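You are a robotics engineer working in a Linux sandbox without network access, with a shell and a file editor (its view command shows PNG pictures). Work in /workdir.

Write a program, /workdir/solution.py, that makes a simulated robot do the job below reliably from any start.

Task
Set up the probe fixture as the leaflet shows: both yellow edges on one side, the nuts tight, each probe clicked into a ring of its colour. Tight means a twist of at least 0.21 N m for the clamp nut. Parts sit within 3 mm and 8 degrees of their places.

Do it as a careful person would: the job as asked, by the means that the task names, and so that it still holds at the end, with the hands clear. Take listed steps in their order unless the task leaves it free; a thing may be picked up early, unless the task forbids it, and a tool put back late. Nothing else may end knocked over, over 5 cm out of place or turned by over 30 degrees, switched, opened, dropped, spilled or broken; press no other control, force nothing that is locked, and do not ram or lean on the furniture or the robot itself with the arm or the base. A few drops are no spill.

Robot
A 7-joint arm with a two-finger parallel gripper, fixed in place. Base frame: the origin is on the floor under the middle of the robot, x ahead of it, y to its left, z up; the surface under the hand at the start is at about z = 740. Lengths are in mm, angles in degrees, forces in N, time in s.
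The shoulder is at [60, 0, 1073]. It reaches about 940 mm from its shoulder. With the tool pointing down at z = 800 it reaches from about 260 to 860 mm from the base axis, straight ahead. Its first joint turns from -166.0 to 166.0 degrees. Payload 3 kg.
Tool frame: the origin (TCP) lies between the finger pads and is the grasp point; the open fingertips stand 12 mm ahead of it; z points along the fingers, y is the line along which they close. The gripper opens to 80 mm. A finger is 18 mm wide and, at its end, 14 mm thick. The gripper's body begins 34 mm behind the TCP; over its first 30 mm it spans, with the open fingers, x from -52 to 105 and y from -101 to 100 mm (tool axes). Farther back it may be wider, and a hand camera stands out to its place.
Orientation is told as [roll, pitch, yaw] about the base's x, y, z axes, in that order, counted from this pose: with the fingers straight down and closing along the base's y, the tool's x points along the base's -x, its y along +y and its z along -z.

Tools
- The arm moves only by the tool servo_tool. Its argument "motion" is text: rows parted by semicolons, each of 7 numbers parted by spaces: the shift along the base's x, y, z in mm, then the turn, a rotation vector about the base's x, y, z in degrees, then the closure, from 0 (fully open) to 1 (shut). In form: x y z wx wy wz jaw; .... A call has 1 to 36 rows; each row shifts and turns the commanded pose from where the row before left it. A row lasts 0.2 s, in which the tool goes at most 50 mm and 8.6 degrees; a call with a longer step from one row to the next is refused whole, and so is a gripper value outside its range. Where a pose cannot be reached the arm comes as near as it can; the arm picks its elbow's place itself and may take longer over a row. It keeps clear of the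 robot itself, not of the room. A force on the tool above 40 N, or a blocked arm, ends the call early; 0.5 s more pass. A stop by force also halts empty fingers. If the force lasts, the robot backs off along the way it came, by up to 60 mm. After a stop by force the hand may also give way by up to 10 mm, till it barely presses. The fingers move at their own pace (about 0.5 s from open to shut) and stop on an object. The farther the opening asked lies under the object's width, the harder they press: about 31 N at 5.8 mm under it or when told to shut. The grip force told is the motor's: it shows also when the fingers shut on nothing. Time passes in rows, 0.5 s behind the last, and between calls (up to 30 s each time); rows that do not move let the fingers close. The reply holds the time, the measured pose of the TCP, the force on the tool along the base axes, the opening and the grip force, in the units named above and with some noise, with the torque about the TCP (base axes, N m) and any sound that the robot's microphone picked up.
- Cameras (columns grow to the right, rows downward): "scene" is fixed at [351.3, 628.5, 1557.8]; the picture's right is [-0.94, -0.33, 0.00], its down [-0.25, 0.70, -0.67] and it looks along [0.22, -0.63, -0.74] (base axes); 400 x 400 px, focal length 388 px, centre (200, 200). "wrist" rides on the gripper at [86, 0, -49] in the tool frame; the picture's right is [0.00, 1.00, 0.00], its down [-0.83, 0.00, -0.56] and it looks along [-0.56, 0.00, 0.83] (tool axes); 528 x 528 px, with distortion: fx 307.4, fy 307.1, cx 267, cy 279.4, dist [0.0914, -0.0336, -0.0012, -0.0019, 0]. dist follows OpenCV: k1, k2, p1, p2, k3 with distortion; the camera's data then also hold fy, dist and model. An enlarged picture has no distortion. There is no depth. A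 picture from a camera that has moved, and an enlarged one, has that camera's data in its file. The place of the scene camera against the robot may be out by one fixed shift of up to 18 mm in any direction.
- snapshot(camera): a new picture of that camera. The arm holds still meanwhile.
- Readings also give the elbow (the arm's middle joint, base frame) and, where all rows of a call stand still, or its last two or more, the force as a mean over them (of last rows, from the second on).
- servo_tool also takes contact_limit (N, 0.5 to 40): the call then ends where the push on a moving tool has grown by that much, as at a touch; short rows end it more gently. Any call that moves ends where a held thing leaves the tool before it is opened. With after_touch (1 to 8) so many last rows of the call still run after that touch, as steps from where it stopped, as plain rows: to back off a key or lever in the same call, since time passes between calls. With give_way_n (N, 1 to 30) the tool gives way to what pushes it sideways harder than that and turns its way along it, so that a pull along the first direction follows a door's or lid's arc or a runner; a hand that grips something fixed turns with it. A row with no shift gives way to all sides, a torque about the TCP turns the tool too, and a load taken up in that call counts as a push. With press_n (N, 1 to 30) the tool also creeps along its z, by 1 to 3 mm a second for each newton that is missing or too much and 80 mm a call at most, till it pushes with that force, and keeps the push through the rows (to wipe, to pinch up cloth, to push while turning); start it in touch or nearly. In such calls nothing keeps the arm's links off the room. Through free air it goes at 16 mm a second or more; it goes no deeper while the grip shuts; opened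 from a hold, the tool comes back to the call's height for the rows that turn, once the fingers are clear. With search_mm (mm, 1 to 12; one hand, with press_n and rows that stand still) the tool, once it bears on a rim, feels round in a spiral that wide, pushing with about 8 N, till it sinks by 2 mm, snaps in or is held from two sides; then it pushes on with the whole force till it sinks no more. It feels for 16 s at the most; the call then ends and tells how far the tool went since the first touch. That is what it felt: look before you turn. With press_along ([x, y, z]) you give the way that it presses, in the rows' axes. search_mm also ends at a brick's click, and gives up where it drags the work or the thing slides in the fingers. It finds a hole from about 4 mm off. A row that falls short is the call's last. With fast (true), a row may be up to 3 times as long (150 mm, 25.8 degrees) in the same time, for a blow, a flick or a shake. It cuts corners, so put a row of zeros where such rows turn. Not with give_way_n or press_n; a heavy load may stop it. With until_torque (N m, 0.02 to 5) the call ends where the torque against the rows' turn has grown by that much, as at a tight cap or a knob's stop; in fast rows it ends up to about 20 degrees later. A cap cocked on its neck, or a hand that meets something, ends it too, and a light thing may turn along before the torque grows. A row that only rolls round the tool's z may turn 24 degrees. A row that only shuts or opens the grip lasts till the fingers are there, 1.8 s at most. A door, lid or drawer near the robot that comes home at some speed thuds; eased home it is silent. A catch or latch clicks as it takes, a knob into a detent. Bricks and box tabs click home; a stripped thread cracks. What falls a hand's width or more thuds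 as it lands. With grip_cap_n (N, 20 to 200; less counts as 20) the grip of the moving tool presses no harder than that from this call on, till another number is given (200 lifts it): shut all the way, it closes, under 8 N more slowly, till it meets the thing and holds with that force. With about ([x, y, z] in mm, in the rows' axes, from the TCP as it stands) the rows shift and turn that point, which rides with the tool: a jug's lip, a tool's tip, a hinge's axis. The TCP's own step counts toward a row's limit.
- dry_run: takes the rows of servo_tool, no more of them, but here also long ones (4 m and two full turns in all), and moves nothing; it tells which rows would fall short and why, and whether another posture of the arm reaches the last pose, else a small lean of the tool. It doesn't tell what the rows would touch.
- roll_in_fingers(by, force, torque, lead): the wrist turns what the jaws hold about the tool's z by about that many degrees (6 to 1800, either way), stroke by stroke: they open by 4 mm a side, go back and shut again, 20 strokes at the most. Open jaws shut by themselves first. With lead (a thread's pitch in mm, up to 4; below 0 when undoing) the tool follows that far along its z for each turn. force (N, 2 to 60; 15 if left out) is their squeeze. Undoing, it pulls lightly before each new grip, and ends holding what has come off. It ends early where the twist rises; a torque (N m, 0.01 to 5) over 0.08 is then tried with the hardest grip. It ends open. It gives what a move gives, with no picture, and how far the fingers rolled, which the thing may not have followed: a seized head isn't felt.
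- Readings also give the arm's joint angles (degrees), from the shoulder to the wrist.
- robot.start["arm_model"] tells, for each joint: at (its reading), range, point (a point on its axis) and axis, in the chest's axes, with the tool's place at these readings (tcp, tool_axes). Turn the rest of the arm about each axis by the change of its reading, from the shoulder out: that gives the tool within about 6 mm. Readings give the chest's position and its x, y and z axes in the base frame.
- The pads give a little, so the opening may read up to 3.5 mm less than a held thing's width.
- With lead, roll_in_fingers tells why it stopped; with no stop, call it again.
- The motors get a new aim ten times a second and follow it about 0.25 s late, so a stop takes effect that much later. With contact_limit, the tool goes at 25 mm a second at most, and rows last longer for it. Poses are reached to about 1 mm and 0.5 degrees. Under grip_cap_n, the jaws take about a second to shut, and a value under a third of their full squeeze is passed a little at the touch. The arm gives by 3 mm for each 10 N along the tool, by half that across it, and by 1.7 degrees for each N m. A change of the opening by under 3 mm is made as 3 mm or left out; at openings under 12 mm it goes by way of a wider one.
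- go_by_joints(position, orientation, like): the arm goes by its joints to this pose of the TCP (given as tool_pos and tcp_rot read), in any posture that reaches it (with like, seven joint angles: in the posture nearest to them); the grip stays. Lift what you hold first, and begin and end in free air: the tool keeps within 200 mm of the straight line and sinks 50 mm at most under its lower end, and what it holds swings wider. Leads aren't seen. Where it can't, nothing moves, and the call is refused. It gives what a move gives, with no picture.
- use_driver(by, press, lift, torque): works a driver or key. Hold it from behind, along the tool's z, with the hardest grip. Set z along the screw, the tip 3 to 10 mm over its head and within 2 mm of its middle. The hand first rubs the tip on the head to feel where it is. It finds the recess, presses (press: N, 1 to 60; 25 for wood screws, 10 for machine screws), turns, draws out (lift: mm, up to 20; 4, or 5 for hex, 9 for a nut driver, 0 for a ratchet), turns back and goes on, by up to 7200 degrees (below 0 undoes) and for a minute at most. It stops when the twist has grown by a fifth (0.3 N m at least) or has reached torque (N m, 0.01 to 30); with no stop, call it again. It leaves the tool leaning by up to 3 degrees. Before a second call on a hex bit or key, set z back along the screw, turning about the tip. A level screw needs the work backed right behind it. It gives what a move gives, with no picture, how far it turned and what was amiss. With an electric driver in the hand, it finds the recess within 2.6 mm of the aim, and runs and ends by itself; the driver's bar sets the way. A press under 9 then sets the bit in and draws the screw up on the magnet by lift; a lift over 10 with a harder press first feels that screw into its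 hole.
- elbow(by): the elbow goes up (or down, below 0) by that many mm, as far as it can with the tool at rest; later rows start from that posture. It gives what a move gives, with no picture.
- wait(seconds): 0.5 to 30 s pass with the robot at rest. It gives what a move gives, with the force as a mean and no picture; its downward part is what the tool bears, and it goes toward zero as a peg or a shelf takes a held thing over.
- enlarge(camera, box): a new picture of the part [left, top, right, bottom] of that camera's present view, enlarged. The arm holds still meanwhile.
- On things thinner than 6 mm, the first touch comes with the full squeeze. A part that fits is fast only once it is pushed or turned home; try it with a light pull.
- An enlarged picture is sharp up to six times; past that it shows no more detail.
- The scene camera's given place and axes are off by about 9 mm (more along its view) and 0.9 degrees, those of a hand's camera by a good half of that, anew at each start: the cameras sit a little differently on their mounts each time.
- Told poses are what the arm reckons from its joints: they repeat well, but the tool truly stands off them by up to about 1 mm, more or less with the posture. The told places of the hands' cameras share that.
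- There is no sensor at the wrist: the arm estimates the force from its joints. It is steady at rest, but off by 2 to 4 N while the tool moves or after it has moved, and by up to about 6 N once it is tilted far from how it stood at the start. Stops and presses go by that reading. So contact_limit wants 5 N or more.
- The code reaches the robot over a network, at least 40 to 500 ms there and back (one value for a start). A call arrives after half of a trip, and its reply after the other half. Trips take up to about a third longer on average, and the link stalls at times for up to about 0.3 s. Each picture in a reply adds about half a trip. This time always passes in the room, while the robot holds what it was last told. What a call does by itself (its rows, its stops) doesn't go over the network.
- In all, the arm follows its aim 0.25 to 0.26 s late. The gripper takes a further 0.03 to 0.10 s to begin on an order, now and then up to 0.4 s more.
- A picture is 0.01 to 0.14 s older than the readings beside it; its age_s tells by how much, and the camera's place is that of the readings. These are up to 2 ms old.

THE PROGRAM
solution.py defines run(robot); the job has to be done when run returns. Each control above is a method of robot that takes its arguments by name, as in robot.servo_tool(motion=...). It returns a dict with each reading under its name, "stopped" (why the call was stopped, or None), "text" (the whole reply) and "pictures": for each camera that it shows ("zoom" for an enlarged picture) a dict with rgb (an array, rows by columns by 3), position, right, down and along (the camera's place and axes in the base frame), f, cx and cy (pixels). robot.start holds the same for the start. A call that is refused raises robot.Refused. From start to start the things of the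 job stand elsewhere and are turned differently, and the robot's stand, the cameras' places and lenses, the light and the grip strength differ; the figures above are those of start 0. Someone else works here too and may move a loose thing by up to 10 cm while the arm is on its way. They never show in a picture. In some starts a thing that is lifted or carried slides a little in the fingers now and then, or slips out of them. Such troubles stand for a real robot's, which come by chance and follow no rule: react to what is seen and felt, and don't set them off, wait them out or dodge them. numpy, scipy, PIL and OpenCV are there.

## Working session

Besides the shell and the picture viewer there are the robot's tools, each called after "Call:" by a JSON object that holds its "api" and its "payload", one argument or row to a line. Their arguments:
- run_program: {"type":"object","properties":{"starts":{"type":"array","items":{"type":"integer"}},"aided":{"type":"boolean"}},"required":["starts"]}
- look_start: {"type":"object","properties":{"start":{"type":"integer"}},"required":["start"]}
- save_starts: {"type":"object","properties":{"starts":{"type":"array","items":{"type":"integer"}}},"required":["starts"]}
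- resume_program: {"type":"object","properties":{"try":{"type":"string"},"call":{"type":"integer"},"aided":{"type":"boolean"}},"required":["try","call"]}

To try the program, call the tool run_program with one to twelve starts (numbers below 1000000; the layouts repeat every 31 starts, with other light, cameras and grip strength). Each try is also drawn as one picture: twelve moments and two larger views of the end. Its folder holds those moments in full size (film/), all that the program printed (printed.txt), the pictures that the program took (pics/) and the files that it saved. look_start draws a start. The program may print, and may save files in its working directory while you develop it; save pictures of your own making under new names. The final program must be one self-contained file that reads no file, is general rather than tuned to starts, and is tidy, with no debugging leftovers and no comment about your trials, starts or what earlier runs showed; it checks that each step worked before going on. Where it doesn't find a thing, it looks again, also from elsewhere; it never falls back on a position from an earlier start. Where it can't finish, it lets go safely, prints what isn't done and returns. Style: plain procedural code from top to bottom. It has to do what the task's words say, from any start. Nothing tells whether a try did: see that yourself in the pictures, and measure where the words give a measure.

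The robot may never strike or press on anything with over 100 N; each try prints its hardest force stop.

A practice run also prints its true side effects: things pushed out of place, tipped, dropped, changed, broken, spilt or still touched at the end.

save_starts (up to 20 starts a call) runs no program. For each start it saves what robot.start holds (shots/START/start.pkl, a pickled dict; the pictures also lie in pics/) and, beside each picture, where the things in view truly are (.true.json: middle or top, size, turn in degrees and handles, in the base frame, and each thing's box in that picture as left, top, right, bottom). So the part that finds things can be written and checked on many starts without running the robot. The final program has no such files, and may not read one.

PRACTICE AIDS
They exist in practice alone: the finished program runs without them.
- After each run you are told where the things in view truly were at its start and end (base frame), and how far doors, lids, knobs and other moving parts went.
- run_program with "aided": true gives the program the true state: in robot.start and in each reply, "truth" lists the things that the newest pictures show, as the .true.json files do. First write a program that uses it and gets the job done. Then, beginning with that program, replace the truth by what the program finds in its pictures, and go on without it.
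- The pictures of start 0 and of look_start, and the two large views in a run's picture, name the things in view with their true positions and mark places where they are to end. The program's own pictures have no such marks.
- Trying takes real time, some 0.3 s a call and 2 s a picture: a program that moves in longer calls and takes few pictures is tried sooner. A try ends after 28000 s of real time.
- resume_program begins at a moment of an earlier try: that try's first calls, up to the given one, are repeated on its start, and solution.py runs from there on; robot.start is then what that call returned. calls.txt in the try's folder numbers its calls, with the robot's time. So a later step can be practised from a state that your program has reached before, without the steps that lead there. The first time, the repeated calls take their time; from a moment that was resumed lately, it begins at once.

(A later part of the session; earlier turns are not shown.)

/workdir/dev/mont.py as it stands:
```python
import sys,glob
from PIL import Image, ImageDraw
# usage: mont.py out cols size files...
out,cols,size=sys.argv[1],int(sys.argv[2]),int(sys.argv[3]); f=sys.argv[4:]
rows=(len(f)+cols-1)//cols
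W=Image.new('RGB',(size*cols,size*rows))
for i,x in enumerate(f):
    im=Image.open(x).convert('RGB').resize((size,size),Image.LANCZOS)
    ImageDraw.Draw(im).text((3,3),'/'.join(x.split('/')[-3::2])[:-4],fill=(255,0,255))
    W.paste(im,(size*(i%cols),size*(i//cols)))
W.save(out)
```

```bash
cd /workdir && awk -F'[][]' '$2>=42 && $2<=125' runs/023_start21/log.txt | cut -c1-300 | grep -v survey; awk -F'[][]' '$2>=361 && $2<=380' runs/023_start21/log.txt | cut -c1-200; grep -h "fit confirm \(base\|plate\)\|guide" runs/023_start{6,21}/log.txt | cut -c1-100; python dev/mont.py m.png 3 520 $(ls runs/023_start21/o0[4-6][0-9]_{pick,insert,measure_grip}.jpg | head -6)
```

```text
[42] examine jaw None True 0.81 [-275.  -103.1    7.5] z[ 0.   -0.18  0.98] yaw-142.9
[42] pick jaw cost 1.71 w 73.6 spare 9 hand [-278.3 -108.9   24.8] z[ 0.3   0.39 -0.87] yaw33.5 ->  [-50.3  -0.   32. ] z[-0.38  0.   -0.92] yaw180.0
[45]  fit pick jaw 0.92 d [-0.3  -0.32 -0.08] w [0. 0. 0.]
[48]  settle [ 0.62 -0.27  0.31] [-0.26 -0.33 -0.16]
[49]    servo_tool {'contact_limit': 8} z 762.8 F [2.8, 1.9, 3.9] w 79.9 
[51]  picked w 73.7 F [2.6, 1.5, 2.2] 34.1
[55]  fit measure_grip jaw 0.77 d [-0.16 -0.03  0.03] w [-0.2 -0.4  0. ]
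[55]  guide base [-0.21 -0.05  0.03] 0.73
[59]  settle [ 0.3   0.07 -0.34] [-0.29 -0.17 -0.19]
[60]    servo_tool {'contact_limit': 8} z 782.5 F [1.8, 0.4, 1.6] w 73.2 stopped in row 6: the force on the tool changed by as much as was asked; the commanded pose now lies on the row's line, as far along as the tool got
[61]    servo_tool {'press_n': 8, 'search_mm': 3, 'press_along': [0, 0, -1]} z 782.6 F [1.8, -0.7, 3.0] w 73.2 mean force: [1.71, 0.15, 7.92] | the tool went since the first touch: [-1.1, 0.8, 0.0] | stopped in row 2: it sank and bears again, or is held from two sides; the commanded pose is now the 
[65]  fit measure_grip jaw 0.17 d [-0.71 -0.01 -0.09] w [ 0.  -0.9  0. ]
[65]  fit measure_grip jaw 0.28 d [ 1.2  -0.01  5.93] w [ 0.1 -0.1 -0. ]
[65]  fit measure_grip jaw 0.41 d [2.78 0.   6.  ] w [ 0.1 -1.2 -0. ]
[65]  fit measure_grip jaw 0.38 d [3.36 0.02 4.09] w [ 0.2  3.8 -0.1]
[65]  fit measure_grip jaw 0.4 d [-4.37  0.   -3.69] w [ 0.2 -0.7 -0. ]
[65]  fit measure_grip jaw 0.35 d [ 0.66  0.01 -0.72] w [ 0.1  0.5 -0. ]
[65]  fit measure_grip jaw 0.3 d [-3.03  0.01 -5.13] w [ 0.1 -3.7 -0. ]
[65]  fit measure_grip jaw 0.47 d [1.87 0.01 2.42] w [ 0.2  2.  -0. ]
[65] TROUBLE in line_up the jaw has slipped hand [-50.   -0.1  57.7] z[-0.39 -0.   -0.92] yaw-179.7 [6.1, 31.1, 3.7, 120.6, 42.5, 31.7, 61.9]
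[69]  fit measure_grip jaw 0.07 d [-0.46  0.01 -0.19] w [ 0.  -0.8 -0. ]
[69]  fit measure_grip jaw 0.32 d [2.7  0.01 5.09] w [ 0.2  0.7 -0. ]
[69]  fit measure_grip jaw 0.41 d [2.83 0.   6.02] w [ 0.1 -1.2 -0. ]
[69]  fit measure_grip jaw 0.36 d [3.39 0.01 4.13] w [ 0.2  3.8 -0.1]
[69]  fit measure_grip jaw 0.27 d [1.23 0.   3.39] w [ 0.1 -0.1 -0. ]
[69]  fit measure_grip jaw 0.29 d [4.98 0.01 6.05] w [ 0.   3.4 -0. ]
[69]  fit measure_grip jaw 0.24 d [ 0.74 -0.    1.23] w [ 0.1 -1.4 -0. ]
[69]  fit measure_grip jaw 0.45 d [1.71 0.01 2.61] w [ 0.3  2.1 -0.1]
[70]    servo_tool {'contact_limit': 8} z 768.6 F [2.3, 0.6, 2.5] w 73.2 stopped in row 5: the force on the tool changed by as much as was asked; the commanded pose now lies on the row's line, as far along as the tool got
[81] examine jaw None True 0.85 [ -83.2 -134.5    0.2] z[0.01 0.   1.  ] yaw0.3
[87] examine jaw None True 0.83 [ -83.4 -134.2   -0.4] z[0.01 0.   1.  ] yaw0.3
[87] pick jaw cost 1.55 w 73.6 spare 9 hand [ -79.  -134.1   17.5] z[-0.39 -0.   -0.92] yaw-179.8 ->  [-50.3   0.   32. ] z[-0.38  0.   -0.92] yaw180.0
[90]  fit pick jaw 0.0 d [-0.1  -0.02 -0.  ] w [-0.  0.  0.]
[90] TROUBLE in pick the jaw is no longer where it was hand [ -78.8 -134.    57.1] z[-0.39  0.   -0.92] yaw-179.8 [4.2, 19.2, 14.8, 143.3, 58.4, 19.9, 52.1]
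[96] examine jaw None False 0.83 [ -83.4 -134.2   -0.4] z[0.01 0.   1.  ] yaw0.3
[105] examine jaw None True 0.83 [-143.2 -123.5    0. ] z[0.01 0.   1.  ] yaw-1.5
[105] pick jaw cost 1.57 w 73.6 spare 9 hand [-138.8 -123.5   18. ] z[-0.39  0.01 -0.92] yaw178.4 ->  [-50.3   0.   32. ] z[-0.38 -0.   -0.92] yaw180.0
[108]  fit pick jaw 0.85 d [-0.35 -0.83 -0.04] w [-0.1  0.  -0. ]
[110]  settle [ 0.26  0.2  -0.2 ] [-0.08  0.11  0.19]
[111]    servo_tool {'contact_limit': 8} z 756.5 F [0.7, 0.7, 0.7] w 79.9 
[113]  picked w 73.7 F [1.4, 0.2, -1.3] 34.2
[116]  fit measure_grip jaw 0.79 d [-0.04 -0.03 -0.23] w [ 0.1 -0.9  0. ]
[116]  guide base [-0.46  0.22  0.04] 0.81
[118]  settle [ 0.13 -0.02 -0.33] [0.3  0.09 0.1 ]
[119]    servo_tool {'contact_limit': 8} z 776.7 F [0.8, 0.4, 2.3] w 73.7 
[120]    servo_tool {'contact_limit': 8} z 770.2 F [-0.8, -1.4, 4.5] w 73.7 
[120]  inserted, left -0.41
[125]  fit confirm base 0.83 d [-0.04 -0.03  0.06] w [ 0.  0. -0.]
[125]  fit confirm jaw 0.77 d [ 0.49  0.21 -0.04] w [0.7 0.1 0.1]
[125]  confirmed jaw [-54.5   0.   14. ] z[0. 0. 1.] yaw0.0 cpu 46 real 237 t 241.0
[125] == done jaw
[361]    roll_in_fingers {'by': 900, 'force': 15, 'torque': 0.35, 'lead': 1.25} z 856.3 F [0.3, 1.8, 2.5] w 39.8 mean force: [0.35, 1.77, 2.47] | fingers rolled: 389.0 | strokes: 5 | stopped: the twis
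[367]  fit confirm plate 0.5 d [-1.12  0.77 -0.08] w [ 0.   0.  -0.1]
[367]  fit confirm nut 0.35 d [-0.02 -0.12  1.9 ] w [-0.2  0.1  0. ]
[367] TROUBLE in confirm the nut does not sit in its place hand [ 81.9  -5.5 231.2] z[ 0.07  0.12 -0.99] yaw-121.4 [13.9, 5.7, -14.0, 129.8, -4.5, 37.6, 35.0]
[373] examine nut None True 0.75 [85.7 -1.2 94.4] z[-0.01  0.01  1.  ] yaw92.3
[378]  settle [ 0.19 -0.5   0.27] [ 0.51 -0.12 -0.25]
[379]    servo_tool {'contact_limit': 8} z 852.6 F [3.3, 0.3, 3.2] w 39.8 
[380]    roll_in_fingers {'by': 900, 'force': 15, 'torque': 0.35, 'lead': 1.25} z 853.0 F [2.7, 0.8, 2.0] w 41.3 mean force: [2.67, 0.78, 2.02] | fingers rolled: 122.0 | strokes: 4 | stopped: the twis
[53]  guide base [-0.15 -0.08 -0.12] 0.74
[61]  fit confirm base 0.89 d [-0.27 -0.12  0.05] w [ 0.  0. -0.]
[77]  guide base [-0.12 -0.4  -0.03] 0.79
[88]  fit confirm base 0.79 d [-0.19 -0.07 -0.08] w [ 0.  0. -0.]
[103]  guide base [-0.25  0.1   0.03] 0.95
[112]  fit confirm base 0.81 d [-0.15 -0.17  0.01] w [0. 0. 0.]
[127]  guide base [ 0.27 -0.15 -0.03] 0.9
[136]  fit confirm base 0.74 d [-0.12  0.06  0.02] w [0. 0. 0.]
[154]  guide base [ 0.19 -0.05  0.01] 0.9
[165]  fit confirm base 0.89 d [-0.11  0.03 -0.  ] w [0. 0. 0.]
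[183]  guide base [0. 0. 0.] 0.0
[194]  fit confirm base 0.77 d [-0.   -0.36 -0.07] w [ 0.  0. -0.]
[194]  fit confirm plate 0.98 d [ 0.4  -0.07  0.68] w [ 0.  -0.1 -0. ]
[212]  guide base [-0.02 -0.05 -0.  ] 0.63
[228]  fit confirm plate 0.95 d [-0.48  1.26  0.03] w [0. 0. 0.]
[244]  guide base [-0.87  0.11  0.06] 0.78
[261]  fit confirm plate 0.74 d [-0.72  0.42 -0.05] w [ 0.  0. -0.]
[302]  guide plate [ 0.32  0.35 -0.18] 0.97
[315]  fit confirm plate 0.99 d [-0.34  1.3   0.1 ] w [ 0.   0.  -0.1]
[351]  guide plate [-0.56  0.39 -0.21] 0.79
[363]  fit confirm plate 0.99 d [-0.8   1.53  0.01] w [ 0.  0. -0.]
[399]  guide plate [-0.38  0.42 -0.15] 0.86
[412]  fit confirm plate 0.96 d [-1.    1.45 -0.02] w [ 0.  0. -0.]
[451]  guide plate [ 0.18 -0.02 -0.17] 0.95
[472]  fit confirm plate 0.98 d [-0.74  1.61 -0.05] w [ 0.   0.  -0.1]
[508]  guide plate [-0.6   0.3  -0.18] 0.8
[519]  fit confirm plate 1.0 d [-0.69  1.37  0.07] w [ 0.   0.  -0.1]
[558]  guide plate [-0.32  0.31 -0.1 ] 0.81
[571]  fit confirm plate 1.0 d [-0.86  1.39  0.05] w [ 0.   0.  -0.1]
[610]  guide plate [ 0.3   0.43 -0.16] 0.9
[628]  fit confirm plate 0.96 d [-0.64  1.54 -0.04] w [ 0.  0. -0.]
[674]  guide plate [ 0.32  0.41 -0.12] 0.76
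[693]  fit confirm plate 0.89 d [-0.83  1.53 -0.06] w [ 0.  0. -0.]
[761]  guide plate [ 0.28  0.45 -0.09] 0.7
[779]  fit confirm plate 0.92 d [-0.59  1.51 -0.01] w [ 0.  0. -0.]
[796]  fit confirm plate 0.92 d [-0.78  1.49 -0.04] w [ 0.  0. -0.]
[55]  guide base [-0.21 -0.05  0.03] 0.73
[116]  guide base [-0.46  0.22  0.04] 0.81
[125]  fit confirm base 0.83 d [-0.04 -0.03  0.06] w [ 0.  0. -0.]
[143]  guide base [ 0.09 -0.24  0.01] 0.85
[153]  fit confirm base 0.74 d [-0.03  0.37 -0.1 ] w [0. 0. 0.]
[171]  guide base [-0.27 -0.09 -0.02] 0.83
[180]  fit confirm base 0.92 d [-0.12  0.05  0.05] w [ 0.  0. -0.]
[204]  guide base [-0.09  0.08  0.01] 0.77
[213]  fit confirm base 0.8 d [-0.12 -0.07 -0.01] w [0. 0. 0.]
[249]  guide base [0. 0. 0.] 0.0
[258]  fit confirm base 0.8 d [-0.11  0.94  0.03] w [ 0.  0. -0.]
[274]  guide base [0. 0. 0.] 0.0
[283]  fit confirm base 0.8 d [-0.74  0.34  0.15] w [0. 0. 0.]
[283]  fit confirm plate 0.98 d [0.3  0.26 1.45] w [-0.1  0.2 -0.5]
[301]  guide base [-0.32  0.05 -0.02] 0.64
[315]  fit confirm plate 0.99 d [-0.22  1.07  0.02] w [ 0.  0. -0.]
[350]  guide base [-0.   -0.04 -0.  ] 0.61
[367]  fit confirm plate 0.5 d [-1.12  0.77 -0.08] w [ 0.   0.  -0.1]
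[386]  fit confirm plate 0.91 d [-1.76  0.66 -0.01] w [ 0.   0.  -0.1]
[424]  guide plate [-0.08  0.34  0.11] 0.9
[437]  fit confirm plate 0.95 d [-1.14  0.74  0.16] w [ 0.   0.  -0.2]
[474]  guide plate [-0.28  0.23  0.06] 0.63
[487]  fit confirm plate 0.98 d [-1.24  0.86 -0.  ] w [ 0.   0.  -0.1]
```

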